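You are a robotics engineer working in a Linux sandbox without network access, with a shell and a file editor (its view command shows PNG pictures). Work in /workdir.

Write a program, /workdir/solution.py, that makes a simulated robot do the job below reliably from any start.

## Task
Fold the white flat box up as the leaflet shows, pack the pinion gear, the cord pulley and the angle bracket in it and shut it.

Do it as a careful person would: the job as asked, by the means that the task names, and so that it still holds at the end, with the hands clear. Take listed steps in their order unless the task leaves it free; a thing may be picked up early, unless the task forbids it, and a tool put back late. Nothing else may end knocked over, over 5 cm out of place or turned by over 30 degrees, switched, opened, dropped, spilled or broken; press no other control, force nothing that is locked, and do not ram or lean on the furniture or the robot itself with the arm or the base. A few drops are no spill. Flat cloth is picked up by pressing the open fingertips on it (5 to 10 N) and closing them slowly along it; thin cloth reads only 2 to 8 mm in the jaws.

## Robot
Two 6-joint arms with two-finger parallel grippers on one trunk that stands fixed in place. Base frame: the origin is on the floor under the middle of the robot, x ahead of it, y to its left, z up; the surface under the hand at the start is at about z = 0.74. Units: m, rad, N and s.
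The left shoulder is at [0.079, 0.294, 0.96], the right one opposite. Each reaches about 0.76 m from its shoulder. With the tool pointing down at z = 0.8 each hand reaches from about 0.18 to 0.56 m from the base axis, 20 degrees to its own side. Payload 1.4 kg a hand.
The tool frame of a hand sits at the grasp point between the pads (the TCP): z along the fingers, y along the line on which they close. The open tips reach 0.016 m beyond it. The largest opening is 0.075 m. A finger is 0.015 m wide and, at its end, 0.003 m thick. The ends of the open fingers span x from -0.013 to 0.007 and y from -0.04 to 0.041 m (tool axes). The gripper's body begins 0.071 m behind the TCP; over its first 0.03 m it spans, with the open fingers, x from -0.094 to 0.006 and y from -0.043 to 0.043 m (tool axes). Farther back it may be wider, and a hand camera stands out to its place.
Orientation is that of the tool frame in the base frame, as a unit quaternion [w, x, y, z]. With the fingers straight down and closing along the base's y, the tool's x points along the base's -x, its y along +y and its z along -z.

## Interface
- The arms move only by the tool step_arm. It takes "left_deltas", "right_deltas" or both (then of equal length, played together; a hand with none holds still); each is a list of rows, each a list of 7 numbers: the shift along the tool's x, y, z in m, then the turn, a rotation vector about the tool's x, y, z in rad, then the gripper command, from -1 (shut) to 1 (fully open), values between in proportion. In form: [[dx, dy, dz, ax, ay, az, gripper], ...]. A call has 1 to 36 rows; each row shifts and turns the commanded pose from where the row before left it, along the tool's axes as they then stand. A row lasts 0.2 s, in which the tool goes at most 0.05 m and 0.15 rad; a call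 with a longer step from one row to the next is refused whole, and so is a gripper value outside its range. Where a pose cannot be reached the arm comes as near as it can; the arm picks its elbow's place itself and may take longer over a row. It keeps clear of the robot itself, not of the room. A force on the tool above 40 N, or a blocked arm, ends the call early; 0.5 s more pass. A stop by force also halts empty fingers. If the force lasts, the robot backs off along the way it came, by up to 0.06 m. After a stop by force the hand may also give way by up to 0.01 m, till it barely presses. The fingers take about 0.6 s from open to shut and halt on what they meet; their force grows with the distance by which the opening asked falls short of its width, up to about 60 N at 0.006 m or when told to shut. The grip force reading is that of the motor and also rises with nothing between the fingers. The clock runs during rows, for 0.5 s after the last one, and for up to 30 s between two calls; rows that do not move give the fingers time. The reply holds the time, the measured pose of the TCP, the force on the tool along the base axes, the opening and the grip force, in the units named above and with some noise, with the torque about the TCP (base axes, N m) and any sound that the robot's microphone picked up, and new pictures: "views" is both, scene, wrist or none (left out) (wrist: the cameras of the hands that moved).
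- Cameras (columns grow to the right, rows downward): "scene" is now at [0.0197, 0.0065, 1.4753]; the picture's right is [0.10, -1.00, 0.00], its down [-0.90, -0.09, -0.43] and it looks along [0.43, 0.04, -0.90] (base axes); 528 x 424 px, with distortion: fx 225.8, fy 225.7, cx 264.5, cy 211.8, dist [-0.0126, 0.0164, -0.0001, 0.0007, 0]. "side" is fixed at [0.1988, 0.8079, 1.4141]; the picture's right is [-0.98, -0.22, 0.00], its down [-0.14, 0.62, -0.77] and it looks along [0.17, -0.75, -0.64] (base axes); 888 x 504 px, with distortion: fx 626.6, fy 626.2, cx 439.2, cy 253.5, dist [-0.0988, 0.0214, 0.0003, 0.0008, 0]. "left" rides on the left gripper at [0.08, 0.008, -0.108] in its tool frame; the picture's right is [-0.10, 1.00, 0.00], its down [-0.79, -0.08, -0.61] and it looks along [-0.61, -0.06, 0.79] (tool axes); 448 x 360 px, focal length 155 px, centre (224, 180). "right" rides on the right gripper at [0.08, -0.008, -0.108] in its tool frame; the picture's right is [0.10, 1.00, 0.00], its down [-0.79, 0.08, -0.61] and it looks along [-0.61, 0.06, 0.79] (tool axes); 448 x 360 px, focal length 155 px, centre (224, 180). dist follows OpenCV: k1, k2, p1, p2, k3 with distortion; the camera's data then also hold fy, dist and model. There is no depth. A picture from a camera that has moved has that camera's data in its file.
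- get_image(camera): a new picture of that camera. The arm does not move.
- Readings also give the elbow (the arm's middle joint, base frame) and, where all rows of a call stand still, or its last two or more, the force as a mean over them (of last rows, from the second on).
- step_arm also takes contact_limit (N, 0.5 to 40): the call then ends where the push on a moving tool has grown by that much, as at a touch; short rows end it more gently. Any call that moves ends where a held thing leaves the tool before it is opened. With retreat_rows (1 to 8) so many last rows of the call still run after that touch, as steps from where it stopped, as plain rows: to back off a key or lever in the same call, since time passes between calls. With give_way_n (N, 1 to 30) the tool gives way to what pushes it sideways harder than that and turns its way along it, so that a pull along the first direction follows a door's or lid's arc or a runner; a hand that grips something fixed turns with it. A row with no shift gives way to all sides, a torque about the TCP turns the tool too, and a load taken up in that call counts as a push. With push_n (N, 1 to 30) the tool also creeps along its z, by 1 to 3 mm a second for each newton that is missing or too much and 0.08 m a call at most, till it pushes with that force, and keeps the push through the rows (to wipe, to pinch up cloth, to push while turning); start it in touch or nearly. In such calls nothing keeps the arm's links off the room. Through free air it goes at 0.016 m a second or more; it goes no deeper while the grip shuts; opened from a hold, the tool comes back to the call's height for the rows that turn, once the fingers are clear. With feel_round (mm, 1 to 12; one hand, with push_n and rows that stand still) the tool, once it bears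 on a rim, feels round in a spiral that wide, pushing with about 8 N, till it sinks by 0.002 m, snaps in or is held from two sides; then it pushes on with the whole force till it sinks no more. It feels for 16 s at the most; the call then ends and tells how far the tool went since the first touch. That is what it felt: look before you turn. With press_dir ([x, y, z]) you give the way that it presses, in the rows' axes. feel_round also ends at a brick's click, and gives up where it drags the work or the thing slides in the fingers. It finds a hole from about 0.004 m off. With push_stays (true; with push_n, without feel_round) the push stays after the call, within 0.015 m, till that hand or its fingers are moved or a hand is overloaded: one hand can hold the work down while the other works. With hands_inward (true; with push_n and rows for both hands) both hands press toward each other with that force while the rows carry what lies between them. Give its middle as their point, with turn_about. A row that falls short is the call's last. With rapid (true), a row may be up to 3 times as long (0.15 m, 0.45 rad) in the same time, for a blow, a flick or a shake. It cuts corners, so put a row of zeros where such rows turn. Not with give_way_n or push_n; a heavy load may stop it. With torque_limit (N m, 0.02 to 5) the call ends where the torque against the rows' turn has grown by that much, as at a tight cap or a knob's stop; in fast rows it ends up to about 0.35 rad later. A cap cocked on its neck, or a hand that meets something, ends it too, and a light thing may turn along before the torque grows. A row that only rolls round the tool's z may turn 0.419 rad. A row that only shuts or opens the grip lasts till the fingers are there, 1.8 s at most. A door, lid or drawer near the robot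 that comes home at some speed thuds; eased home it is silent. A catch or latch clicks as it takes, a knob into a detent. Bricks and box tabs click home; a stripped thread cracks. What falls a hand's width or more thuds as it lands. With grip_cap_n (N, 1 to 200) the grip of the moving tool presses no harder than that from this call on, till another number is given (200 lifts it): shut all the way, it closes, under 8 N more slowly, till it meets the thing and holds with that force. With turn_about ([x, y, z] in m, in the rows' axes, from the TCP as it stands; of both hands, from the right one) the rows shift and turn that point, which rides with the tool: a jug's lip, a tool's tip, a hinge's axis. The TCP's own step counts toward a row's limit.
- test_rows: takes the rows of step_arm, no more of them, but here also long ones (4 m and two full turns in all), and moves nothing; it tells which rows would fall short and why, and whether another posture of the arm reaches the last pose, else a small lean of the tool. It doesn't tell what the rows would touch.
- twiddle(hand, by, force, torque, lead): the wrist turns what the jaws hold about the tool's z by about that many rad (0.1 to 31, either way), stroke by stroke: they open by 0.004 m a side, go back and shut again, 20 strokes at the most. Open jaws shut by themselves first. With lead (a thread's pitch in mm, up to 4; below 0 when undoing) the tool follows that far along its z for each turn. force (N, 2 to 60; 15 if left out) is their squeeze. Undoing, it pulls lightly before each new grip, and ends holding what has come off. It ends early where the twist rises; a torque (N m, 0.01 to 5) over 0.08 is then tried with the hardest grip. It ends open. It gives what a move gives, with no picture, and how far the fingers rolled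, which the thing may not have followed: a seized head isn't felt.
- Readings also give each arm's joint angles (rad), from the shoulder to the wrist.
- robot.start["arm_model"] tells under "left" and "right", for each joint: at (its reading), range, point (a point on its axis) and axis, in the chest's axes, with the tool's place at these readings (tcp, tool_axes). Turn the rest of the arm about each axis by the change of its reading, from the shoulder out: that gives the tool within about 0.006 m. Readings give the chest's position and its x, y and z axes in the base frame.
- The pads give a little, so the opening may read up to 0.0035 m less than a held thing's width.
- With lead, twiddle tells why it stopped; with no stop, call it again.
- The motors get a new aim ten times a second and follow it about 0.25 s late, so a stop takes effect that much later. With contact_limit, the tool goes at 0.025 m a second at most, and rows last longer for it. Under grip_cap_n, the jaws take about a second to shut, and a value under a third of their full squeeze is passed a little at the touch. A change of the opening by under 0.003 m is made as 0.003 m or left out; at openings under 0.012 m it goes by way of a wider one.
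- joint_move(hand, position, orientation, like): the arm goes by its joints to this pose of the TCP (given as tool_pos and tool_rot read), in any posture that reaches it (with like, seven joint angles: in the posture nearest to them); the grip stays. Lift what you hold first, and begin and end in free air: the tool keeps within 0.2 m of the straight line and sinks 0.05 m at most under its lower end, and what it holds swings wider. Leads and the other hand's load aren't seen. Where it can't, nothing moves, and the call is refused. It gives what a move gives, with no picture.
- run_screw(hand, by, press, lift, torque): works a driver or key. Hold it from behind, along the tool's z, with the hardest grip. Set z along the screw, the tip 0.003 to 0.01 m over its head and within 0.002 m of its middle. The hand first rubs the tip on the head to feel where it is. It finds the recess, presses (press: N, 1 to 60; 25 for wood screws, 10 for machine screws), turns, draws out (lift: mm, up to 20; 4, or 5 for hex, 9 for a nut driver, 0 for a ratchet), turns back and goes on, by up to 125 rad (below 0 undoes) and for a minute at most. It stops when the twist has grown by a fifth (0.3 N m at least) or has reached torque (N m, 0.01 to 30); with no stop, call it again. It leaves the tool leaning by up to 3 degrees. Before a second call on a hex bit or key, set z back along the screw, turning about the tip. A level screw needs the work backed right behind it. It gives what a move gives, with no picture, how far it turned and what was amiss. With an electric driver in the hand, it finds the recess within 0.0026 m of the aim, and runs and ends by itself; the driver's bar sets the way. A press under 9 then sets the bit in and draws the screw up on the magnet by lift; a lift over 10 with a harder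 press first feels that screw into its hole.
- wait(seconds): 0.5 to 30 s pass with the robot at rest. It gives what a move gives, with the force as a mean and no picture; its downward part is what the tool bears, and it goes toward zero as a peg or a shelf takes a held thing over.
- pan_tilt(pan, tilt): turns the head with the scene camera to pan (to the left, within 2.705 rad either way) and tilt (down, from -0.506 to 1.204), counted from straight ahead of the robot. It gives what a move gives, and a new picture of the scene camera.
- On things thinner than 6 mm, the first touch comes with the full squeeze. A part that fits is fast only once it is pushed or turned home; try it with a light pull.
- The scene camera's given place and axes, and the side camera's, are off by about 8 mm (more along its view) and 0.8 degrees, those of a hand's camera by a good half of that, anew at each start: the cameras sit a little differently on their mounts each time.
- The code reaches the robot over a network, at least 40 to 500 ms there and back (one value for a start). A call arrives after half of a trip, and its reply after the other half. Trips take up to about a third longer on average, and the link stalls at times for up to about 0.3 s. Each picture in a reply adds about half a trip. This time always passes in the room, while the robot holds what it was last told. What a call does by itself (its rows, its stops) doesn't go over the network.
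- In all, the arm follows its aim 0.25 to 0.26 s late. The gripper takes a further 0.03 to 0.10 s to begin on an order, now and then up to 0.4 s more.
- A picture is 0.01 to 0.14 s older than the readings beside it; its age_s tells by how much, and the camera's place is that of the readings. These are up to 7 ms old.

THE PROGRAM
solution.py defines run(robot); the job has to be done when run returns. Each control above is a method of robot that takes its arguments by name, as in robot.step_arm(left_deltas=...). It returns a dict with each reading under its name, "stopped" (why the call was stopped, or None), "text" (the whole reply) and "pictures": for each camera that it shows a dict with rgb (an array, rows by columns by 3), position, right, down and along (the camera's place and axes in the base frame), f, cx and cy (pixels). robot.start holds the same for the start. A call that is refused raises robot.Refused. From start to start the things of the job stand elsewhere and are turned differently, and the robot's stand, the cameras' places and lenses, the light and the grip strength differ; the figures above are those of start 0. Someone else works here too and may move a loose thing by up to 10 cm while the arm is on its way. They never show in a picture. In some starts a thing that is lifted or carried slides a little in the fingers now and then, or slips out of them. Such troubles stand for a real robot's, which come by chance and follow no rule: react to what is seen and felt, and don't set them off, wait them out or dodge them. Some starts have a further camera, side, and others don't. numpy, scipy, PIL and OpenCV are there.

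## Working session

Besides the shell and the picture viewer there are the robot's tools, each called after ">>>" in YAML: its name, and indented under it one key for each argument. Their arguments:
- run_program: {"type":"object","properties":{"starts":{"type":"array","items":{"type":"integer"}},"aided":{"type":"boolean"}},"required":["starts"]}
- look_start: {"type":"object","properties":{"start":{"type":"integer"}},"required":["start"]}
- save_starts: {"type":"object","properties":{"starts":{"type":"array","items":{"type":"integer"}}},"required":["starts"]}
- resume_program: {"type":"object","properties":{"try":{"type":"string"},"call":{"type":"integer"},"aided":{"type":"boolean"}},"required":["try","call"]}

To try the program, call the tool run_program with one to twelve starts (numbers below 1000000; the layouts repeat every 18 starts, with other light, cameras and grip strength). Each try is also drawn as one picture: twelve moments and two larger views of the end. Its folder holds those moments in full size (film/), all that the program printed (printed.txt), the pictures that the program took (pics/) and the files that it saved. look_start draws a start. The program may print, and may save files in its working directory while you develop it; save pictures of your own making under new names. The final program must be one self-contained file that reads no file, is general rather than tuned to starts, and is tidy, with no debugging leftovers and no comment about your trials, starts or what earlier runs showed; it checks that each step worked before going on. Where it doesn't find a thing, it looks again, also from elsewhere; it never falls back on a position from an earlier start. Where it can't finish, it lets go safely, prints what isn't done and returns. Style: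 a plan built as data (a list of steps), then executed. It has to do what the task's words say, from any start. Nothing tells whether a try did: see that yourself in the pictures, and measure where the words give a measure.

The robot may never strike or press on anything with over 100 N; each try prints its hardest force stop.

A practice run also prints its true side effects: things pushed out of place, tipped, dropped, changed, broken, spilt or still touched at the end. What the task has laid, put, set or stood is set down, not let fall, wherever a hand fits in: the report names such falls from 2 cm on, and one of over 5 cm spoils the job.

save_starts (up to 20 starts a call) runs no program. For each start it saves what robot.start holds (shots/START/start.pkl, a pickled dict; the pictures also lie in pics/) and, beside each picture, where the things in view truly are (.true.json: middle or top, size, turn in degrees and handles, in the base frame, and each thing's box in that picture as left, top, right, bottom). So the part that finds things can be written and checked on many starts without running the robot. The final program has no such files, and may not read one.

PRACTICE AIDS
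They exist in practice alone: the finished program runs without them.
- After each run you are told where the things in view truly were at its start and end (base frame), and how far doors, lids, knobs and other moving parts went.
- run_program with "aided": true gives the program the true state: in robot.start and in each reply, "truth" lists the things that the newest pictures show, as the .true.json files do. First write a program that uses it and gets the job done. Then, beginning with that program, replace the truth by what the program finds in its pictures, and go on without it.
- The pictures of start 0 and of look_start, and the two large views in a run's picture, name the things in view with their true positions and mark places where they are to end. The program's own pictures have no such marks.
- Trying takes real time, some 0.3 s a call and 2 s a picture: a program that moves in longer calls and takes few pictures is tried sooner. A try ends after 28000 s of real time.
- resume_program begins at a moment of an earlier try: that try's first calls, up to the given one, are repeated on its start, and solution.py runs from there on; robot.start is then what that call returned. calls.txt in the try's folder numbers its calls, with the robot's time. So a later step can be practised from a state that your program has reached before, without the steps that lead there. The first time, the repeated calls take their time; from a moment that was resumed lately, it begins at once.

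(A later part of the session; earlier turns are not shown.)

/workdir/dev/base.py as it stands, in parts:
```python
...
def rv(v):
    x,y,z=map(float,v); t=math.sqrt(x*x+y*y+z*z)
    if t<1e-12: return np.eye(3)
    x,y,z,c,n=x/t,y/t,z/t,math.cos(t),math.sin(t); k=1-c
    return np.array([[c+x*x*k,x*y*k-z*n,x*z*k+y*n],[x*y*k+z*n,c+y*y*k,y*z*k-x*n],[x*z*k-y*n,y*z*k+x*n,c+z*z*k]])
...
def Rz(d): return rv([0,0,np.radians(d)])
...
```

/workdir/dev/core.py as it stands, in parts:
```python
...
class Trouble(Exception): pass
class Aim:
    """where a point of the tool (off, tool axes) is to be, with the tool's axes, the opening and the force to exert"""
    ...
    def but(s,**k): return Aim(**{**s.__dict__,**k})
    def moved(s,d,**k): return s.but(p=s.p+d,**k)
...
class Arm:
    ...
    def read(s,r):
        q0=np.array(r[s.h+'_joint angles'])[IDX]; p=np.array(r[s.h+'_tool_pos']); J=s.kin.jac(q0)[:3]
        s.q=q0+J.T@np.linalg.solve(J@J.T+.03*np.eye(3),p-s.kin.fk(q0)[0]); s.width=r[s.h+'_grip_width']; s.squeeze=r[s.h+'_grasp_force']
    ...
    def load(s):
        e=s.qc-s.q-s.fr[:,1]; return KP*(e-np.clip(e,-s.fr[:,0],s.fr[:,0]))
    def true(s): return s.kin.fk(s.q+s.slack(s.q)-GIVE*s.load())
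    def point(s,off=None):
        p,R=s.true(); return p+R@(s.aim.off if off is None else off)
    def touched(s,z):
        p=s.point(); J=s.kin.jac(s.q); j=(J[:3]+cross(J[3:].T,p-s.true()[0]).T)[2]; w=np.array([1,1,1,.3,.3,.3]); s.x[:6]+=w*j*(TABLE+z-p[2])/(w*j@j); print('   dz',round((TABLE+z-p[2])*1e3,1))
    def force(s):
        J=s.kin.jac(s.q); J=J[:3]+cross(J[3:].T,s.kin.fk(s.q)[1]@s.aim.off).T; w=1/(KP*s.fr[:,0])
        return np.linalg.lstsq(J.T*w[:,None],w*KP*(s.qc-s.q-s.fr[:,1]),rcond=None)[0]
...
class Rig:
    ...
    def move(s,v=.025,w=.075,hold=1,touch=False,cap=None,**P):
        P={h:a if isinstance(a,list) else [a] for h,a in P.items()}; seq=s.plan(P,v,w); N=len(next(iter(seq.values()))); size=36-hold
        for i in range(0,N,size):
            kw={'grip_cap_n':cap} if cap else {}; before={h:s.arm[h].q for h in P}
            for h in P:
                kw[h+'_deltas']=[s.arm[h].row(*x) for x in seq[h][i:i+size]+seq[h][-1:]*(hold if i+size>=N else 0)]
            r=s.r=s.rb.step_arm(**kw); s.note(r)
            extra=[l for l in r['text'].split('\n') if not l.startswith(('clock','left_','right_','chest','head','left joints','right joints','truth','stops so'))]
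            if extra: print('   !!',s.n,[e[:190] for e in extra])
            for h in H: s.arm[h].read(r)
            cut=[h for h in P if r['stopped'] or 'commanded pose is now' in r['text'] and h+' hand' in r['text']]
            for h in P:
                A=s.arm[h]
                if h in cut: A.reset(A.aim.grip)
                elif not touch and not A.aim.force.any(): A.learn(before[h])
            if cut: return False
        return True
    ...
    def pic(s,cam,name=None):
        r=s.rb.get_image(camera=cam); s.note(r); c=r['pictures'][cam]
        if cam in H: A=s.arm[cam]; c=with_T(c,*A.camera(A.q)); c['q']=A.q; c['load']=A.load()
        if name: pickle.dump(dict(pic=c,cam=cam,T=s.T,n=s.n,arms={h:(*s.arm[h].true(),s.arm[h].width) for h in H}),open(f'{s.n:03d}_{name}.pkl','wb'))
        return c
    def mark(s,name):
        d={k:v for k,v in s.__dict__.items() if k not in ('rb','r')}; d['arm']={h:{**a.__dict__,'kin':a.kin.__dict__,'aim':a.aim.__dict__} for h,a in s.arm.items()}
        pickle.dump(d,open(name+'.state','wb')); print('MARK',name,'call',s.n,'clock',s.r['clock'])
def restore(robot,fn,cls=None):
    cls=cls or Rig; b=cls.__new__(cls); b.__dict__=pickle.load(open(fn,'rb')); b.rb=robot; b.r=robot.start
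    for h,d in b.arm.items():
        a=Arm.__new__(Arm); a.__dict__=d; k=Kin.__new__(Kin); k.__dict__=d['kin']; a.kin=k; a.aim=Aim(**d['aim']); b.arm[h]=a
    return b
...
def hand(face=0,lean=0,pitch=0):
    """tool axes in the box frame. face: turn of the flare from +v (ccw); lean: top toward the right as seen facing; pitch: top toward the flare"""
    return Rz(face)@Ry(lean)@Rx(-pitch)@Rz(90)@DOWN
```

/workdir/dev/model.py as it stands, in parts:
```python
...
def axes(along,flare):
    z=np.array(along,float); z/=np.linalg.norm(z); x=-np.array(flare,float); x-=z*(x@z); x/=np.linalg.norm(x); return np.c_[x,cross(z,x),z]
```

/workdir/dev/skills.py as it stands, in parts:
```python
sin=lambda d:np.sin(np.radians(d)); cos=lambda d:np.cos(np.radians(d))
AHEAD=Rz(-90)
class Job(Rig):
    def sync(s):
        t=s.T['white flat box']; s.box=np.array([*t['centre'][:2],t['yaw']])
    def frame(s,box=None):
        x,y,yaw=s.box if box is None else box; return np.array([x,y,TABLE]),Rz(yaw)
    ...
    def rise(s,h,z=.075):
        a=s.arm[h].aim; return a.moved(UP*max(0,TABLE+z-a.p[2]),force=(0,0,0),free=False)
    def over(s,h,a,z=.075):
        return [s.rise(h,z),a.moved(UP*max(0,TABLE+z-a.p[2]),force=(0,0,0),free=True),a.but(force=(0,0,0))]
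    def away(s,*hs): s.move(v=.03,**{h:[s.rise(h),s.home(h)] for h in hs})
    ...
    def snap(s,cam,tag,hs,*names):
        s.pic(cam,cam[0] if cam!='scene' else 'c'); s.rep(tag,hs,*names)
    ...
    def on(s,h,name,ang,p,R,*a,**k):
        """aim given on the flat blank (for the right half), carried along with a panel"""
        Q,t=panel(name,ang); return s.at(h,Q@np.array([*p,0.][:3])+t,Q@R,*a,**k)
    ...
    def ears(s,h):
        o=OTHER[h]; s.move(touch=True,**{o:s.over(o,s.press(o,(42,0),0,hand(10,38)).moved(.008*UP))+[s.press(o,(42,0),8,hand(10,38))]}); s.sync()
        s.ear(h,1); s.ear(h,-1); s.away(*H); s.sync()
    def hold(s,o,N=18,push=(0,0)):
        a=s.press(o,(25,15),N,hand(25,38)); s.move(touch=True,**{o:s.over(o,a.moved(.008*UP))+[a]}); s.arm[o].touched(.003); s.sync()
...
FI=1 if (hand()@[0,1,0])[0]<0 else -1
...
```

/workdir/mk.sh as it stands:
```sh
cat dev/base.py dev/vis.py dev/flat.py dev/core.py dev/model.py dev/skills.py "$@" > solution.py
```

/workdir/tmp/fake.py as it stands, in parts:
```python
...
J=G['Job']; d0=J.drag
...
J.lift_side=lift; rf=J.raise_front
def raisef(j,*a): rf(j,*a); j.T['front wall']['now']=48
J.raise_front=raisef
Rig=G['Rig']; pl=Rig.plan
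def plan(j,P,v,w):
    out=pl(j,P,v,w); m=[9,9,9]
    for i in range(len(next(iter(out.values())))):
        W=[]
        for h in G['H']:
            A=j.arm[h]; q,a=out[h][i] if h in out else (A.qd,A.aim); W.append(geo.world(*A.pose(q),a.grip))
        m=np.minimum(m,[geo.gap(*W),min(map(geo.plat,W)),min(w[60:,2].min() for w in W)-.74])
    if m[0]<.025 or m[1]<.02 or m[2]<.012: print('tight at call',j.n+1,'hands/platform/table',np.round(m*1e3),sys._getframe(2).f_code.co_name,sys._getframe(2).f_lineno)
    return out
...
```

```bash
cd /workdir; grep -v "^to" runs/021_start5/printed.txt | cut -c1-210 | head -32; grep -rn "robot's body" runs/0*/printed.txt | cut -c1-200 | head -5
```

```text
 67 round r[93.4 86.1 18. ] F[-0.9  0.5 -3.1] w29.9 g0 right back ear=-1 box[352   1 741] -90 t0
 68 shut r[93.1 86.5 17.4] F[-1.   0.5 -3. ] w2.2 g54 right back ear=-1 box[352   1 741] -90 t0
 69 turned r[71.5 39.9 21.6] F[ 0.7 -0.2  1.3] w2.2 g54 right back ear=144 right side=82 box[353   0 741] -90 t0
 71 ear r[79.9 65.5 67.2] F[ 0.7 -0.5  3.4] w22.0 g0 right back ear=74 right side=74 box[353   0 741] -90 t0
 72 round r[ 92.  -87.5  17.8] F[-1.3  0.6 -5. ] w40.7 g0 right front ear=-1 box[353   0 741] -90 t0
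 73 shut r[ 75.  -79.7  23.8] F[-0.4  0.  -3.8] w2.2 g53 right front ear=31 box[354  -2 742] -89 t0
 74 turned r[ 76.3 -37.1  21.6] F[-0.3  0.7 -2.3] w2.2 g54 right front ear=149 right side=81 box[352  -2 742] -91 t0
 76 ear r[ 78.1 -62.8  70. ] F[ 0.6 -0.4  2.3] w22.0 g0 right front ear=77 right side=74 box[352  -2 741] -91 t0
 79 round l[95.3 83.8 16.9] F[-0.8  0.2 -2.7] w29.9 g0 left back ear=-1 box[352  -2 741] -90 t0
 80 shut l[92.6 83.1 16.2] F[-0.1  0.2 -0.8] w2.2 g54 left back ear=-2 box[352  -2 741] -90 t0
 81 turned l[76.  37.6 20.3] F[ 0.2 -0.1  0.7] w2.2 g53 left back ear=146 left side=83 box[351  -3 742] -90 t0
 83 ear l[80.5 62.7 68. ] F[ 1.6 -0.6  5.5] w22.0 g0 left back ear=76 left side=73 box[351  -3 741] -90 t0
 84 round l[ 94.  -86.9  18.9] F[-1.   0.2 -4.4] w40.0 g0 left front ear=-1 box[351  -3 741] -90 t0
 85 shut l[ 80.1 -81.4  21.4] F[ 0.2 -0.4  0.9] w2.2 g53 left front ear=31 box[352  -3 742] -90 t0
 86 turned l[ 77.3 -38.5  19.6] F[0.4 0.3 1.2] w2.2 g54 left front ear=149 left side=82 box[350  -4 741] -89 t0
 88 ear l[ 78.3 -64.3  70.8] F[ 0.6 -0.2  2.4] w22.0 g0 left front ear=77 left side=74 box[351  -4 741] -89 t0
 90 ears left side=74 right side=74 box[350  -4 742] -89 t0
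MARK ears call 90 clock 197.1
   dz -0.9
   !! 92 ["right hand out of reach, approached as far as the arm can: row 14 (row 14: the arm would meet the robot's body; short by 0.003 m and 0.017 rad)"]
   dz -45.8
 92 down l[27.  12.1  3. ] F[ -0.5  -0.  -18.7] w0.0 g40 r[  60.9 -168.5    6.1] F[ -2.    2.1 -31.9] w60.1 g0 box[350  -4 741] -89 t0
   !! 93 ['right hand out of reach, approached as far as the arm can: row 3 (row 3: the arm would meet the other arm; short by 0.008 m and 0.017 rad)']
 93 edge l[26.1 13.8  2.9] F[ -0.   -3.3 -17.4] w0.0 g41 r[  13.4 -126.1   41.3] F[ -6.5  11.4 -29.3] w60.1 g0 front wall=0 wall top=-0 inner wall=-0 box[350  -4 741] -89 t0
   !! 94 ['right hand out of reach, approached as far as the arm can: row 1 (row 1: the arm would meet the other arm; short by 0.018 m and 0.017 rad)']
 94 lift l[26.3 13.8  2.8] F[ -0.   -3.2 -17.3] w0.0 g41 r[  13.3 -124.7   38.2] F[ 2.2  6.1 -0.7] w60.1 g0 front wall=0 wall top=-0 inner wall=-0 box[350  -4 741] -89 t0
   !! 95 ['right hand out of reach, approached as far as the arm can: row 1 (row 1: the arm would meet the other arm; short by 0.008 m and 0.017 rad)']
 95 up l[26.3 13.8  2.8] F[ -0.   -3.2 -17.3] w0.0 g41 r[  16.  -126.1   37. ] F[ 8.4 11.2 13.5] w60.1 g0 front wall=0 wall top=-0 inner wall=-0 box[350  -4 741] -89 t0
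 96 up l[26.3 13.8  2.8] F[ -0.   -3.2 -17.3] w0.0 g41 r[  16.  -126.1   37. ] F[ 8.4 11.2 13.5] w60.1 g0 front wall=0 wall top=-0 inner wall=-0 box[350  -4 741] -89 t0
   !! 97 ["right hand out of reach, approached as far as the arm can: row 5 (row 5: the arm would meet the robot's body; short by 0.005 m and 0.0 rad)"]
 98 rest l[27.8 14.2  2.9] F[ -0.4   0.1 -18.3] w0.0 g41 r[  14.6 -181.8   33.8] F[10.8  8.1 38.7] w60.1 g0 front wall=0 wall top=-0 inner wall=-0 box[350  -4 741] -89 t0
MARK raised call 98 clock 209.3
runs/015_start7/printed.txt:7:   !! 36 ["left hand out of reach, approached as far as the arm can: row 6 (row 6: the arm would meet the robot's body; short by 0.009 m and 0.017 rad)", 'stopped in row 
runs/021_start5/printed.txt:28:   !! 92 ["right hand out of reach, approached as far as the arm can: row 14 (row 14: the arm would meet the robot's body; short by 0.003 m and 0.017 rad)"]
runs/021_start5/printed.txt:38:   !! 97 ["right hand out of reach, approached as far as the arm can: row 5 (row 5: the arm would meet the robot's body; short by 0.005 m and 0.0 rad)"]
runs/021_start5/printed.txt:41:   !! 99 ["right hand out of reach, approached as far as the arm can: row 1 (row 1: the arm would meet the robot's body; short by 0.034 m and 0.052 rad)"]
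runs/021_start5/printed.txt:42:   !! 100 ["right hand out of reach, approached as far as the arm can: row 1 (row 1: the arm would meet the robot's body; short by 0.021 m and 0.07 rad)"]
```

```bash
cd /workdir
python3 - <<'E'
import json,glob,pickle,numpy as np
for t in json.load(open('/workdir/shots/5/pics/000_scene.true.json'))['things']:
    if 'box' not in t['name']: print(t)
m=pickle.load(open('/workdir/shots/5/start.pkl','rb'))['arm_model']['right']; print(np.round(m['range'],2).tolist())
import cv2
ims=[]
for r in ('020_start5','020_start7','020_start9'):
    for f in sorted(glob.glob(f'/workdir/runs/{r}/*_cal?.pkl'))[1::5]:
        ims.append(cv2.resize(pickle.load(open(f,'rb'))['pic']['rgb'][...,::-1],None,fx=1,fy=1))
cv2.imwrite('/workdir/tmp/a.png',np.vstack([np.hstack(ims[:3]),np.hstack(ims[3:])]))
E
```

```text
{'name': 'pinion gear', 'centre': [0.318, 0.199, 0.751], 'size': [0.041, 0.041, 0.022], 'yaw': 121.0, 'tilt': 0, 'foot_top_z': [0.74, 0.762], 'box': [206, 198, 218, 209]}
{'name': 'cord pulley', 'centre': [0.202, -0.224, 0.75], 'size': [0.038, 0.038, 0.02], 'yaw': 76.0, 'tilt': 0, 'foot_top_z': [0.74, 0.76], 'box': [327, 230, 339, 239]}
{'name': 'angle bracket', 'centre': [0.3, -0.235, 0.751], 'size': [0.042, 0.028, 0.022], 'yaw': 76.0, 'tilt': 0, 'foot_top_z': [0.74, 0.762], 'box': [327, 205, 341, 214]}
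[[-2.58, 3.02], [-1.54, 2.06], [0.0, 0.0], [0.03, 3.05], [-1.54, 1.54], [0.03, 3.11], [-2.06, 2.06]]
```

View /workdir/tmp/a.png

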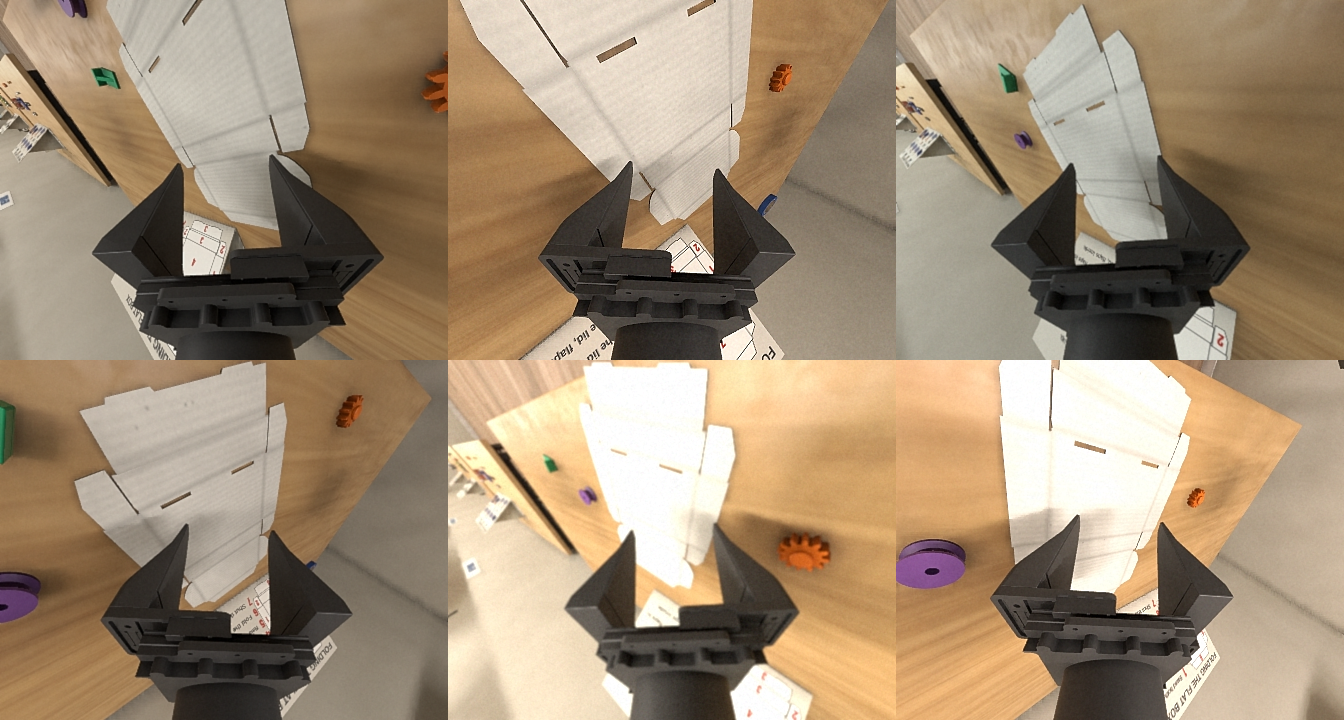

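```bash
cd /workdir && python3 - <<'E'
s=open('dev/core.py').read()
s=s.replace("            for h in H: s.arm[h].read(r)\n","            if 'out of reach' in r['text']: raise Trouble('short')\n            for h in H: s.arm[h].read(r)\n")
open('dev/core.py','w').write(s)
s=open('dev/skills.py').read()
i=s.index("    def hold(s,o"); j=s.index("FI=1 if")
s=s[:i]+'''    def raw(s,*a,**k): return s.at('right',*a,**k)
    def rep2(s,tag,*names):
        t=s.T['white flat box']; O,B=s.frame()
        print(f'{s.n:3d} {tag}',*[f"{h[0]}{np.round(1e3*B.T@(s.arm[h].point()-O)).astype(int)} F{np.round(B.T@s.arm[h].force()).astype(int)} w{s.arm[h].width*1e3:.1f} g{s.arm[h].squeeze:.0f}" for h in H if s.arm[h].aim.p[2]<.92],
              *[f"{''.join(w[0] for w in n.split())}={s.T[n]['now']:.0f}{'' if s.T[n]['at']==s.n else '?'}" for n in names if n in s.T],f"box{np.round(np.array(t['centre'])*1e3).astype(int)} {t['yaw']:.0f} t{t['tilt']}")
    def take(s,h,name):
        t=s.T[name]; x,y=t['centre'][:2]; az=np.degrees(np.arctan2(y+.3*SIGN[h],x-.06))
        face=az if name!='angle bracket' else (t['yaw']-az+90)%180-90+az
        a=Aim([x,y,TABLE+.003],Rz(face)@AHEAD@hand(),grip=OPEN)
        s.move(**{h:s.over(h,a)}); s.move(touch=True,cap=20,hold=6,**{h:a.but(grip=0)}); print(name,round(s.arm[h].width*1e3,1)); return face
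    def put(s,h,x,y,face,z=.003):
        a=Aim([x,y,TABLE+z],Rz(face)@AHEAD@hand(),grip=0); g=s.arm[h].width+.016
        s.move(touch=True,**{h:s.over(h,a.moved(.01*UP))+[a.but(force=(0,0,-3))]}); s.move(touch=True,cap=200,**{h:[a.but(grip=g),None,a.moved(.075*UP,grip=g)]})
    def turn_box(s,goal):
        h='right'; a0=s.T['right side']['now']; R=axes((-cos(25),sin(25),0),(0,1,0)); goal=np.array(goal,float)
        at=lambda g,u=106,box=None,N=0:s.on(h,'right side',{'right side':a0+4},(u,15),R,0,g,(0,0,-N),box=box)
        mid=lambda b:b[:2]+(Rz(b[2])@[0,.052,0])[:2]
        def way(t):
            yaw=s.box[2]+(goal[2]-s.box[2])*t; m=mid(s.box)+(mid(goal)-mid(s.box))*t-[.015*np.sin(np.pi*t),0]
            return np.r_[m-(Rz(yaw)@[0,.052,0])[:2],yaw]
        s.move(**{h:[s.rise(h),at(.032,150).but(free=True),at(.032)]}); s.move(touch=True,hold=2,**{h:[at(.012),at(0),None]})
        s.move(touch=True,w=.1,hold=2,**{h:[at(0,box=way(t)) for t in np.linspace(0,1,7)[1:]]})
        s.move(touch=True,**{h:[at(.025,box=goal),None,at(.025,150,goal)]}); s.snap(h,'turned',h,'right side'); s.sync()
    def hold(s,N=18,p=(0,18)):
        o='left'; a=s.raw((*p,3),hand(-90,-42),grip=0,force=(0,0,-N)); s.move(touch=True,**{o:s.over(o,a.moved(.008*UP))+[a]}); s.arm[o].touched(.003); s.sync()
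    def raise_front(s):
        h,o='right','left'; N=('front wall','wall top','inner wall'); g=.04; B=s.frame()[1]
        at=lambda v,z,fv=0,fz=0,lean=10:s.raw((-5,v,z),hand(-90,lean),-FI,g,(0,fv,fz))
        s.move(touch=True,**{h:s.over(h,at(-148,8),.04)+[at(-148,0,0,-6)]}); s.arm[h].touched(0); s.rep2('down')
        held=s.arm[o].aim; lean=lambda f:held.but(force=held.force+B@[0,-f,0])
        s.move(touch=True,hold=2,**{h:[at(-140,0,3,-1.5),at(-140,0,7,-1)],o:[lean(0),lean(3)]}); s.rep2('edge',*N)
        arc=lambda a,d,fv,fz:at(-62.5-77.5*cos(a)-1.5*sin(a),1.4+77.5*sin(a)-d,fv,fz,10+min(a,30)/2)
        s.move(touch=True,v=.012,**{h:[arc(8,1.5,7,3),arc(20,2,7,2.5),arc(35,5,5.5,1),arc(50,10,4,0)]}); s.rep2('lift',*N)
        s.move(touch=True,v=.012,hold=2,**{h:[arc(70,13,3.5,0),arc(90,14,4,0)]}); s.rep2('up',*N); s.pic(o,o[0]); s.rep2('up',*N)
        s.move(touch=True,v=.012,**{h:[arc(70,13,1,0),arc(45,12,0,0).moved(B@[0,-.012,0]),arc(45,-30,0,0).moved(B@[0,-.012,0])],o:lean(0)}); s.pic(h,h[0]); s.rep2('rest',*N); s.sync()
    def roll_front(s):
        h,o='right','left'; N=('front wall','wall top','inner wall'); B=s.frame()[1]; a0=s.T['front wall']['now']
        at=lambda v,z,g,fv=0,fz=0,lean=0:s.raw((-5,v,z),hand(-90,lean),FI,g,(0,fv,fz))
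        arc=lambda a,gap,f:at(-62.5-77.5*cos(a)-2-gap,1.4+77.5*sin(a)-9,.004,f,0,30)
        def roll(a,f,g):
            c,r=(-62.5,31) if a<=90 else (-56,24.5)
            return at(c+r*sin(a)-1.5*cos(a)-3*max(0,cos(a)),38.9+r*cos(a)+1.5*sin(a),g,f*max(cos(a),-.1),-f*max(sin(a),a>90),30*max(0,1-a/90))
        held=s.arm[o].aim; lean=lambda f:held.but(force=held.force+B@[0,-f,0])
        s.move(**{h:[arc(a0,12,0).moved(.035*UP),arc(a0,12,0)]})
        s.move(touch=True,v=.012,**{h:[arc(a0,0,0),arc(70,0,2),arc(90,0,4)],o:lean(2)}); s.rep2('up',*N)
        for a,f,g in ((20,6.5,.004),(45,6.5,.004),(70,7,.03),(90,7,.045),(110,9,.04),(130,9,.032)):
            s.move(touch=True,v=.012,**{h:roll(a,f,g),o:lean(3*max(0,cos(a)))}); s.pic(o,o[0]); s.rep2(f'roll{a}',*N)
        mid=lambda g,z,f:s.raw((-5,-59.3,z),hand(-90),0,g,(0,0,-f))
        s.move(touch=True,hold=2,**{h:[mid(.024,20,8),mid(.018,17,6),mid(.012,15,3)]}); s.pic(o,o[0]); s.rep2('pinch',*N)
        s.move(touch=True,hold=4,cap=25,**{h:mid(0,15,3)}); s.pic(o,o[0]); s.rep2('shut',*N)
        s.move(touch=True,cap=200,**{h:[mid(.03,15,0),None,mid(.03,70,0)]}); s.pic(h,h[0]); s.rep2('free',*N)
'''+s[j:]+"SIDEWAYS=(.37,-.03,0)\n"
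open('dev/skills.py','w').write(s)
s=open('tmp/fake.py').read()
s=s.replace("J.raise_front=raisef","J.raise_front=raisef; tb=J.turn_box\ndef turn(j,goal): tb(j,goal); j.T['white flat box'].update(centre=[*goal[:2],.741],yaw=goal[2]); j.sync()\nJ.turn_box=turn")
s=s.replace("if m[0]<.025 or m[1]<.02","if m[0]<.05 or m[1]<.035")
open('tmp/fake.py','w').write(s)
E
cat > tmp/e2.py <<'E'
def run(robot):
    s=restore(robot,'/workdir/runs/021_start5/ears.state',Job); s.sync()
    for h,n,x,y in (('left','pinion gear',.33,.37),('right','angle bracket',.33,-.38)):
        f=s.take(h,n); s.put(h,x,y,f); s.away(h)
    s.turn_box(SIDEWAYS); s.away('right'); s.mark('side')
    s.hold(); s.raise_front(); s.mark('raised')
    s.roll_front(); s.away('right'); s.away('left'); s.snap('scene','front',(),'left side','right side'); s.mark('front')
E
sh mk.sh tmp/e2.py && python3 tmp/fake.py 5 | grep -v ^to
```

```text
fake ok 82 s
```

>>> resume_program:
  try: "021_start5"
  call: 90
  aided: true

```text
start 5: the program ran to its end; ended at 281 s after 47 calls; force stops 1, the hardest at 40 N; side effects: none; picture: runs/022_start5/film.png
truly, at the start (base frame, m): white flat box middle [0.326, -0.022, 0.741], turned -68.0 degrees; pinion gear middle [0.318, 0.199, 0.751], turned 121.0 degrees; white flat box inside top [0.327, -0.022, 0.743], turned -68.0 degrees; cord pulley middle [0.202, -0.224, 0.75], turned 76.0 degrees; angle bracket middle [0.3, -0.235, 0.751], turned 76.0 degrees; white flat box left side middle [0.286, 0.075, 0.741], turned to 0.0 degrees (shut 90.0, open 0.0); white flat box left back ear middle [0.361, 0.105, 0.741], turned to 0.0 degrees (shut 90.0, open 0.0); white flat box right front ear middle [0.289, -0.15, 0.741], turned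 to 0.0 degrees (shut 90.0, open 0.0); white flat box back wall middle [0.401, 0.008, 0.741], turned to -0.0 degrees (shut 90.0, open 0.0); white flat box left front ear middle [0.21, 0.044, 0.741], turned to 0.0 degrees (shut 90.0, open 0.0); white flat box left lid wing middle [0.438, 0.126, 0.741], turned to 0.0 degrees (shut 90.0, open 0.0); white flat box right side middle [0.365, -0.12, 0.741], turned to 0.0 degrees (shut 90.0, open 0.0); white flat box lid middle [0.472, 0.037, 0.741], turned to -0.0 degrees (shut 90.0, open 0.0); white flat box front wall middle [0.25, -0.053, 0.741], turned to -0.0 degrees (shut 90.0, open 0.0); white flat box wall top middle [0.23, -0.061, 0.741], turned to -0.0 degrees (shut 90.0, open 0.0); white flat box right back ear middle [0.44, -0.089, 0.741], turned to 0.0 degrees (shut 90.0, open 0.0)
truly, at the end (base frame, m): white flat box middle [0.374, -0.027, 0.742], turned -2.0 degrees; pinion gear middle [0.332, 0.37, 0.751], turned 121.0 degrees; white flat box inside top [0.374, -0.026, 0.743], turned -2.0 degrees; cord pulley middle [0.202, -0.224, 0.75], turned 76.0 degrees; angle bracket middle [0.3, -0.235, 0.751], turned 76.0 degrees; white flat box lid flap middle [0.381, 0.202, 0.742], turned to 0.0 degrees (shut 90.0, open 0.0); white flat box inner wall middle [0.37, -0.152, 0.742], turned to 0.1 degrees (shut 90.0, open 0.0); white flat box wall top middle [0.371, -0.13, 0.742], turned to -0.1 degrees (shut 90.0, open 0.0); white flat box left front ear middle [0.301, -0.089, 0.765], turned to 76.8 degrees (shut 90.0, open 0.0); white flat box left lid wing middle [0.283, 0.135, 0.742], turned to 0.1 degrees (shut 90.0, open 0.0); white flat box lid middle [0.379, 0.13, 0.742], turned to 0.0 degrees (shut 90.0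, open 0.0); white flat box front wall middle [0.371, -0.108, 0.742], turned to 0.1 degrees (shut 90.0, open 0.0); white flat box right front ear middle [0.442, -0.094, 0.765], turned to 76.9 degrees (shut 90.0, open 0.0); white flat box right lid wing middle [0.474, 0.129, 0.742], turned to 0.2 degrees (shut 90.0, open 0.0); white flat box left side middle [0.282, -0.024, 0.759], turned to 73.4 degrees (shut 90.0, open 0.0); white flat box left back ear middle [0.304, 0.039, 0.765], turned to 75.8 degrees (shut 90.0, open 0.0)
truly, parts that move: white flat box left side turns from 90 (shut) to 0 (open) degrees: 0 at the start, 0 to 82.9 on the way, 73.4 at the end; white flat box left back ear turns from 90 (shut) to 0 (open) degrees: 0 at the start, -1.9 to 146 on the way, 75.8 at the end; white flat box right front ear turns from 90 (shut) to 0 (open) degrees: 0 at the start, -0.9 to 148.7 on the way, 76.9 at the end; white flat box back wall turns from 90 (shut) to 0 (open) degrees: -0 at the start, -0.1 to 0.8 on the way, 0 at the end; white flat box left front ear turns from 90 (shut) to 0 (open) degrees: 0 at the start, -0.9 to 148.7 on the way, 76.8 at the end; white flat box left lid wing turns from 90 (shut) to 0 (open) degrees: 0 at the start, 0 to 0.1 on the way, 0.1 at the end; white flat box right side turns from 90 (shut) to 0 (open) degrees: 0 at the start, 0 to 82.5 on the way, 73.7 at the end; white flat box lid turns from 90 (shut) to 0 (open) degrees: -0 at the start, -0.1 to -0 on the way, 0 at the end
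pinion gear 40.0
angle bracket 42.1
105 turned r[ 11.3 118.7  62.5] F[ 0.9 -0.2  2.2] w24.8 g0 right side=74 box[371 -32 742] 0 t0
MARK side call 106 clock 238.9
   dz -1.6
   dz 0.9
108 down l[-8 22  3] F[  0  -1 -18] w0.0 g41 r[  -7 -149    0] F[ 0  1 -9] w40.3 g0 box[373 -32 741] 0 t0
109 edge l[-8 22  3] F[  1  -2 -15] w0.0 g41 r[  -7 -140    0] F[ 0  8 -3] w41.0 g4 fw=0 wt=-0 iw=-0 box[373 -32 741] 0 t0
110 lift l[-8 22  3] F[  1  -2 -15] w0.0 g41 r[ -5 -98  54] F[0 0 1] w40.3 g0 fw=0 wt=-0 iw=0 box[373 -32 741] 0 t0
111 up l[-8 22  3] F[  1  -2 -16] w0.0 g41 r[ -3 -45  72] F[ 0  1 -2] w40.3 g0 fw=0 wt=-0 iw=0 box[373 -32 741] 0 t0
112 up l[-8 22  3] F[  1  -2 -16] w0.0 g41 r[ -3 -45  72] F[ 0  1 -2] w40.3 g0 fw=0 wt=-0 iw=0 box[373 -32 741] 0 t0
114 rest l[-8 22  3] F[  1   0 -17] w0.0 g42 r[  -7 -129   85] F[ 0 -1  2] w40.3 g0 fw=0 wt=-0 iw=0 box[373 -32 741] 0 t0
MARK raised call 114 clock 256.5
   !! 115 ['stopped in row 7 (right hand): the force on the tool passed its limit at 40 N (the readings are from after the stop); the commanded pose is now the measured one']
116 up l[-7 15 10] F[  1   0 -16] w0.0 g42 r[ -2 -52  75] F[ 0  2 -1] w3.6 g0 fw=0 wt=-0 iw=0 box[374 -25 742] -1 t0
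118 roll20 l[-7 13 11] F[  1   0 -16] w0.0 g41 r[ -1 -32  73] F[-1  1 -2] w3.6 g0 fw=0 wt=-0 iw=0 box[374 -25 742] -1 t0
120 roll45 l[-7 13 11] F[  1   0 -16] w0.0 g42 r[ -3 -28  55] F[ 0  1 -2] w3.6 g0 fw=0 wt=-0 iw=0 box[374 -25 742] -1 t0
122 roll70 l[-6 15 10] F[  1   0 -17] w0.0 g42 r[ -7 -33  35] F[ 0  0 -1] w30.2 g0 fw=0 wt=-0 iw=0 box[374 -25 741] -1 t0
124 roll90 l[-5 16  9] F[  1   1 -17] w0.0 g42 r[-10 -43  20] F[-1  0  0] w45.4 g0 fw=0 wt=-0 iw=0 box[374 -25 742] -1 t0
126 roll110 l[-5 16  9] F[  1   1 -17] w0.0 g42 r[-13 -51   6] F[-1  0 -4] w40.3 g0 fw=0 wt=-0 iw=0 box[374 -25 742] -1 t0
128 roll130 l[-5 16  9] F[  1   1 -17] w0.0 g42 r[-13 -54   4] F[ 0  1 -6] w32.0 g0 fw=0 wt=-0 iw=0 box[374 -25 741] -1 t0
130 pinch l[-5 17  9] F[  1   2 -17] w0.0 g41 r[-10 -67   4] F[ 0  1 -3] w11.9 g0 fw=0 wt=-0 iw=0 box[374 -28 742] -1 t0
132 shut l[-5 17  9] F[  1   2 -17] w0.0 g42 r[-10 -65   4] F[ 0  1 -3] w0.0 g0 fw=0 wt=-0 iw=0 box[374 -32 742] -1 t0
134 free l[-5 17  9] F[  1   2 -17] w0.0 g42 r[ -5 -63  64] F[0 1 3] w29.9 g0 fw=0 wt=-0 iw=0 box[374 -27 742] -2 t0
137 front left side=73 right side=74? box[374 -27 742] -2 t0
MARK front call 137 clock 281.1
```

```bash
cd /workdir && python3 - <<'E'
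s=open('dev/skills.py').read()
i=s.index("    def raise_front(s):"); j=s.index("    def roll_front(s):")
s=s[:i]+'''    def tipped(s,a,pivot,deg):
        """an aim carried round a line along u through pivot (v, z in mm); positive lifts what lies behind it"""
        O,B=s.frame(); c=O+B@np.array([0,*pivot])*1e-3; Q=rv(B[:,0]*np.radians(deg)); return a.but(p=c+Q@(a.p-c),R=Q@a.R,free=False)
    def under_front(s):
        h,o='right','left'; a0=s.T['left side']['now']; R=axes((-cos(25),-sin(25),0),(0,-1,0))
        at=lambda g,u=106:s.on(o,'right side',{'right side':a0+6},(u,25),R,0,g)
        low=lambda v,z=4:s.raw((-5,v,z),hand(-90,52),-FI,.05)
        s.move(**{o:[s.rise(o),at(.032,150).but(free=True),at(.032)],h:s.over(h,low(-156,12),.05)}); s.move(touch=True,hold=2,**{o:[at(.012),at(0),None]})
        s.move(touch=True,**{o:s.tipped(at(0),(244,0),-4.8),h:low(-156)}); s.pic(h,'r'); s.rep2('tilted','front wall')
        s.move(touch=True,v=.015,**{h:low(-120)}); s.rep2('under','front wall')
        rest=lambda *a:s.tipped(at(*a),(244,0),-2.5)
        s.move(touch=True,**{o:[rest(0),rest(.025),None,rest(.025,160)]}); s.pic(h,'r'); s.rep2('rests','front wall')
    def raise_front(s):
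        h,o='right','left'; N=('front wall','wall top','inner wall'); B=s.frame()[1]
        def arc(a,f,gap=0):
            p=max(38,min(a,78)); t=np.array([0,-sin(p),-cos(p)]); e=np.array([-5,-62.5-77.5*cos(a)-1.5*sin(a),1.4+77.5*sin(a)-1.5*cos(a)])
            return s.raw(e+18*np.array([0,cos(p),-sin(p)])+gap*t,hand(-90,90-p),-FI,.05 if a<40 else .03,-f*t)
        held=s.arm[o].aim; lean=lambda f:held.but(force=held.force+B@[0,-f,0]); s.rep2('held',*N)
        s.move(touch=True,v=.012,**{h:[arc(15,3),arc(38,3.3),arc(55,3.5)]}); s.rep2('lift',*N)
        s.move(touch=True,v=.012,hold=2,**{h:[arc(75,3.7),arc(92,4)],o:lean(2)}); s.pic(o,o[0]); s.rep2('up',*N)
        s.move(touch=True,v=.012,**{h:[arc(70,1),arc(50,0,6),arc(50,0,6).moved(B@[0,-.03,.035])],o:lean(0)}); s.pic(h,h[0]); s.rep2('rest',*N); s.sync()
        if s.T['front wall']['now']<25: raise Trouble('front')
'''+s[j:]
open('dev/skills.py','w').write(s)
s=open('tmp/fake.py').read()
s=s.replace("def raisef(j,*a): rf(j,*a); j.T['front wall']['now']=48","def raisef(j,*a): j.T['front wall']['now']=48; rf(j,*a)")
open('tmp/fake.py','w').write(s)
E
cat > tmp/e2.py <<'E'
def run(robot):
    s=restore(robot,'/workdir/runs/022_start5/side.state',Job); s.sync()
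    s.under_front(); s.hold(); s.mark('under'); s.raise_front(); s.mark('raised')
    s.roll_front(); s.away('right'); s.away('left'); s.snap('scene','front',(),'left side','right side'); s.mark('front')
E
sh mk.sh tmp/e2.py && python3 tmp/fake.py 5 | grep -v ^to; python3 -c "
import cv2,numpy as np,glob
f=sorted(glob.glob('/workdir/runs/022_start5/film/*'));print(f)
cv2.imwrite('/workdir/tmp/a.png',np.vstack([np.hstack([cv2.imread(x)[100:300,150:400] for x in f[i:i+4]]) for i in (0,4,8)]))"
```

```text
fake ok 48 s
['/workdir/runs/022_start5/film/00_125s.png', '/workdir/runs/022_start5/film/01_139s.png', '/workdir/runs/022_start5/film/02_148s.png', '/workdir/runs/022_start5/film/03_165s.png', '/workdir/runs/022_start5/film/04_175s.png', '/workdir/runs/022_start5/film/05_197s.png', '/workdir/runs/022_start5/film/06_197s.png', '/workdir/runs/022_start5/film/07_221s.png', '/workdir/runs/022_start5/film/08_233s.png', '/workdir/runs/022_start5/film/09_262s.png', '/workdir/runs/022_start5/film/10_277s.png', '/workdir/runs/022_start5/film/11_281s.png']
```

View /workdir/tmp/a.png

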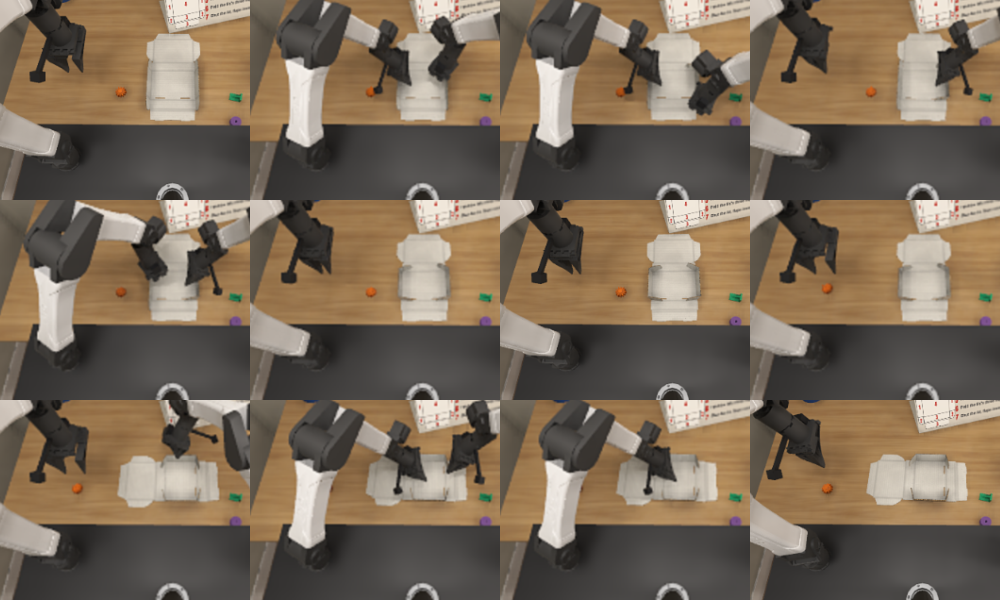

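>>> resume_program:
  try: "022_start5"
  call: 106
  aided: true

```text
start 5: the program ran to its end; ended at 288 s after 36 calls; force stops 0; side effects: none; picture: runs/023_start5/film.png
truly, at the start (base frame, m): white flat box middle [0.326, -0.022, 0.741], turned -68.0 degrees; pinion gear middle [0.318, 0.199, 0.751], turned 121.0 degrees; white flat box inside top [0.327, -0.022, 0.743], turned -68.0 degrees; cord pulley middle [0.202, -0.224, 0.75], turned 76.0 degrees; angle bracket middle [0.3, -0.235, 0.751], turned 76.0 degrees; white flat box left side middle [0.286, 0.075, 0.741], turned to 0.0 degrees (shut 90.0, open 0.0); white flat box left back ear middle [0.361, 0.105, 0.741], turned to 0.0 degrees (shut 90.0, open 0.0); white flat box right front ear middle [0.289, -0.15, 0.741], turned to 0.0 degrees (shut 90.0, open 0.0); white flat box back wall middle [0.401, 0.008, 0.741], turned to -0.0 degrees (shut 90.0, open 0.0); white flat box left front ear middle [0.21, 0.044, 0.741], turned to 0.0 degrees (shut 90.0, open 0.0); white flat box left lid wing middle [0.438, 0.126, 0.741], turned to 0.0 degrees (shut 90.0, open 0.0); white flat box right side middle [0.365, -0.12, 0.741], turned to 0.0 degrees (shut 90.0, open 0.0); white flat box lid middle [0.472, 0.037, 0.741], turned to -0.0 degrees (shut 90.0, open 0.0); white flat box front wall middle [0.25, -0.053, 0.741], turned to -0.0 degrees (shut 90.0, open 0.0); white flat box wall top middle [0.23, -0.061, 0.741], turned to -0.0 degrees (shut 90.0, open 0.0); white flat box right back ear middle [0.44, -0.089, 0.741], turned to 0.0 degrees (shut 90.0, open 0.0)
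truly, at the end (base frame, m): white flat box middle [0.368, -0.021, 0.741], turned -1.0 degrees; pinion gear middle [0.332, 0.37, 0.751], turned 121.0 degrees; white flat box inside top [0.368, -0.02, 0.743], turned -1.0 degrees; cord pulley middle [0.202, -0.224, 0.75], turned 76.0 degrees; angle bracket middle [0.3, -0.235, 0.751], turned 76.0 degrees; white flat box lid flap middle [0.373, 0.208, 0.742], turned to 0.1 degrees (shut 90.0, open 0.0); white flat box inner wall middle [0.367, -0.101, 0.797], turned to 12.1 degrees (shut 90.0, open 0.0); white flat box wall top middle [0.367, -0.104, 0.776], turned to 30.5 degrees (shut 90.0, open 0.0); white flat box left lid wing middle [0.276, 0.14, 0.742], turned to 0.1 degrees (shut 90.0, open 0.0); white flat box left front ear middle [0.296, -0.083, 0.766], turned to 78.9 degrees (shut 90.0, open 0.0); white flat box lid middle [0.371, 0.136, 0.742], turned to -0.0 degrees (shut 90.0, open 0.0); white flat box front wall middle [0.367, -0.094, 0.757], turned to 57.0 degrees (shut 90.0, open 0.0); white flat box right front ear middle [0.437, -0.085, 0.765], turned to 81.2 degrees (shut 90.0, open 0.0); white flat box left back ear middle [0.297, 0.045, 0.765], turned to 75.9 degrees (shut 90.0, open 0.0); white flat box right lid wing middle [0.467, 0.137, 0.742], turned to 0.2 degrees (shut 90.0, open 0.0); white flat box back wall middle [0.37, 0.06, 0.741], turned to 0.0 degrees (shut 90.0, open 0.0)
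truly, parts that move: white flat box left side turns from 90 (shut) to 0 (open) degrees: 0 at the start, 0 to 78.8 on the way, 71.8 at the end; white flat box left back ear turns from 90 (shut) to 0 (open) degrees: 0 at the start, 0 to 76 on the way, 75.9 at the end; white flat box right front ear turns from 90 (shut) to 0 (open) degrees: 0 at the start, 0 to 142.4 on the way, 81.2 at the end; white flat box back wall turns from 90 (shut) to 0 (open) degrees: -0 at the start, -0 to 1.4 on the way, 0 at the end; white flat box left front ear turns from 90 (shut) to 0 (open) degrees: 0 at the start, 0 to 140 on the way, 78.9 at the end; white flat box left lid wing turns from 90 (shut) to 0 (open) degrees: 0 at the start, 0 to 0.1 on the way, 0.1 at the end; white flat box right side turns from 90 (shut) to 0 (open) degrees: 0 at the start, 0 to 77.5 on the way, 76.4 at the end; white flat box lid turns from 90 (shut) to 0 (open) degrees: -0 at the start, -0 to 1.3 on the way, -0 at the end
110 tilted l[-90  30  37] F[-1  0  1] w2.2 g54 r[  -7 -157    4] F[1 0 0] w50.0 g0 fw=0 box[370 -28 756] -1 t5
111 under l[-90  31  37] F[-1  0  1] w2.2 g54 r[  -6 -121    2] F[ 0  1 -1] w50.0 g0 fw=0 box[370 -28 756] -1 t5
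113 rests l[-101   28   82] F[-1  3  7] w24.8 g0 r[  -6 -121    2] F[ 0  1 -1] w50.0 g0 fw=0 box[370 -27 748] 0 t3
   dz -1.9
MARK under call 114 clock 255.4
114 held l[-2 17  3] F[  0   0 -17] w0.0 g41 r[  -5 -127    2] F[ 0  1 -1] w50.0 g0 fw=7 wt=3 iw=2 box[370 -26 742] 0 t0
115 lift l[-1 17  3] F[  0   0 -17] w0.0 g41 r[ -4 -94  51] F[-1  3  0] w30.2 g1 fw=55 wt=7 iw=5 box[370 -26 741] -1 t0
117 up l[-2 17  2] F[  1  -1 -15] w0.0 g41 r[ -4 -54  62] F[-1  4 -2] w30.2 g2 fw=94 wt=6 iw=5 box[371 -26 741] -1 t0
119 rest l[-1 17  3] F[  0   1 -15] w0.0 g41 r[  -7 -136   75] F[ 0 -1  2] w30.2 g0 fw=47 wt=1 iw=2 box[371 -26 741] -1 t0
MARK raised call 119 clock 263.9
121 up l[-3 17  2] F[  1  -1 -15] w0.0 g41 r[ -6 -58  71] F[ 0  3 -1] w4.0 g0 fw=92 wt=6 iw=5 box[371 -26 741] -1 t0
123 roll20 l[-3 16  2] F[  1  -1 -14] w0.0 g41 r[ -5 -43  73] F[ 0  3 -2] w4.0 g0 fw=96 wt=12 iw=10 box[371 -26 741] -1 t0
125 roll45 l[-3 16  2] F[  0  -1 -15] w0.0 g42 r[ -5 -31  66] F[ 0  2 -5] w4.0 g0 fw=98 wt=28 iw=13 box[371 -26 741] -1 t0
127 roll70 l[-2 17  3] F[  0   0 -15] w0.0 g41 r[ -5 -21  54] F[ 0  0 -7] w29.9 g0 fw=99 wt=48 iw=13 box[371 -26 741] -1 t0
129 roll90 l[-2 17  3] F[  0   1 -16] w0.0 g41 r[ -5 -20  50] F[  0  -1 -12] w45.4 g1 fw=99 wt=51 iw=17 box[371 -26 741] -1 t0
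131 roll110 l[-2 17  3] F[  0   1 -15] w0.0 g41 r[ -4 -20  46] F[  1  -1 -17] w39.6 g0 fw=99 wt=49 iw=27 box[371 -26 741] -1 t0
133 roll130 l[-2 17  3] F[  0   1 -15] w0.0 g42 r[ -4 -20  45] F[  1  -1 -19] w31.7 g0 fw=99 wt=48 iw=31 box[371 -26 741] -1 t0
135 pinch l[-2 17  3] F[  0   1 -15] w0.0 g41 r[ -3 -40  44] F[  1   0 -17] w13.3 g5 fw=99 wt=55 iw=22 box[371 -26 741] -1 t0
137 shut l[-2 17  3] F[  0   1 -15] w0.0 g42 r[ -3 -42  43] F[  1   0 -17] w0.0 g25 fw=99 wt=57 iw=21 box[371 -26 741] -1 t0
139 free l[-2 17  3] F[  0   1 -15] w0.0 g41 r[ -9 -60  67] F[ 1 -1  4] w29.9 g0 fw=62 wt=31 iw=12 box[371 -26 741] -1 t0
142 front left side=72? right side=76? box[368 -21 741] -1 t0
MARK front call 142 clock 287.6
```

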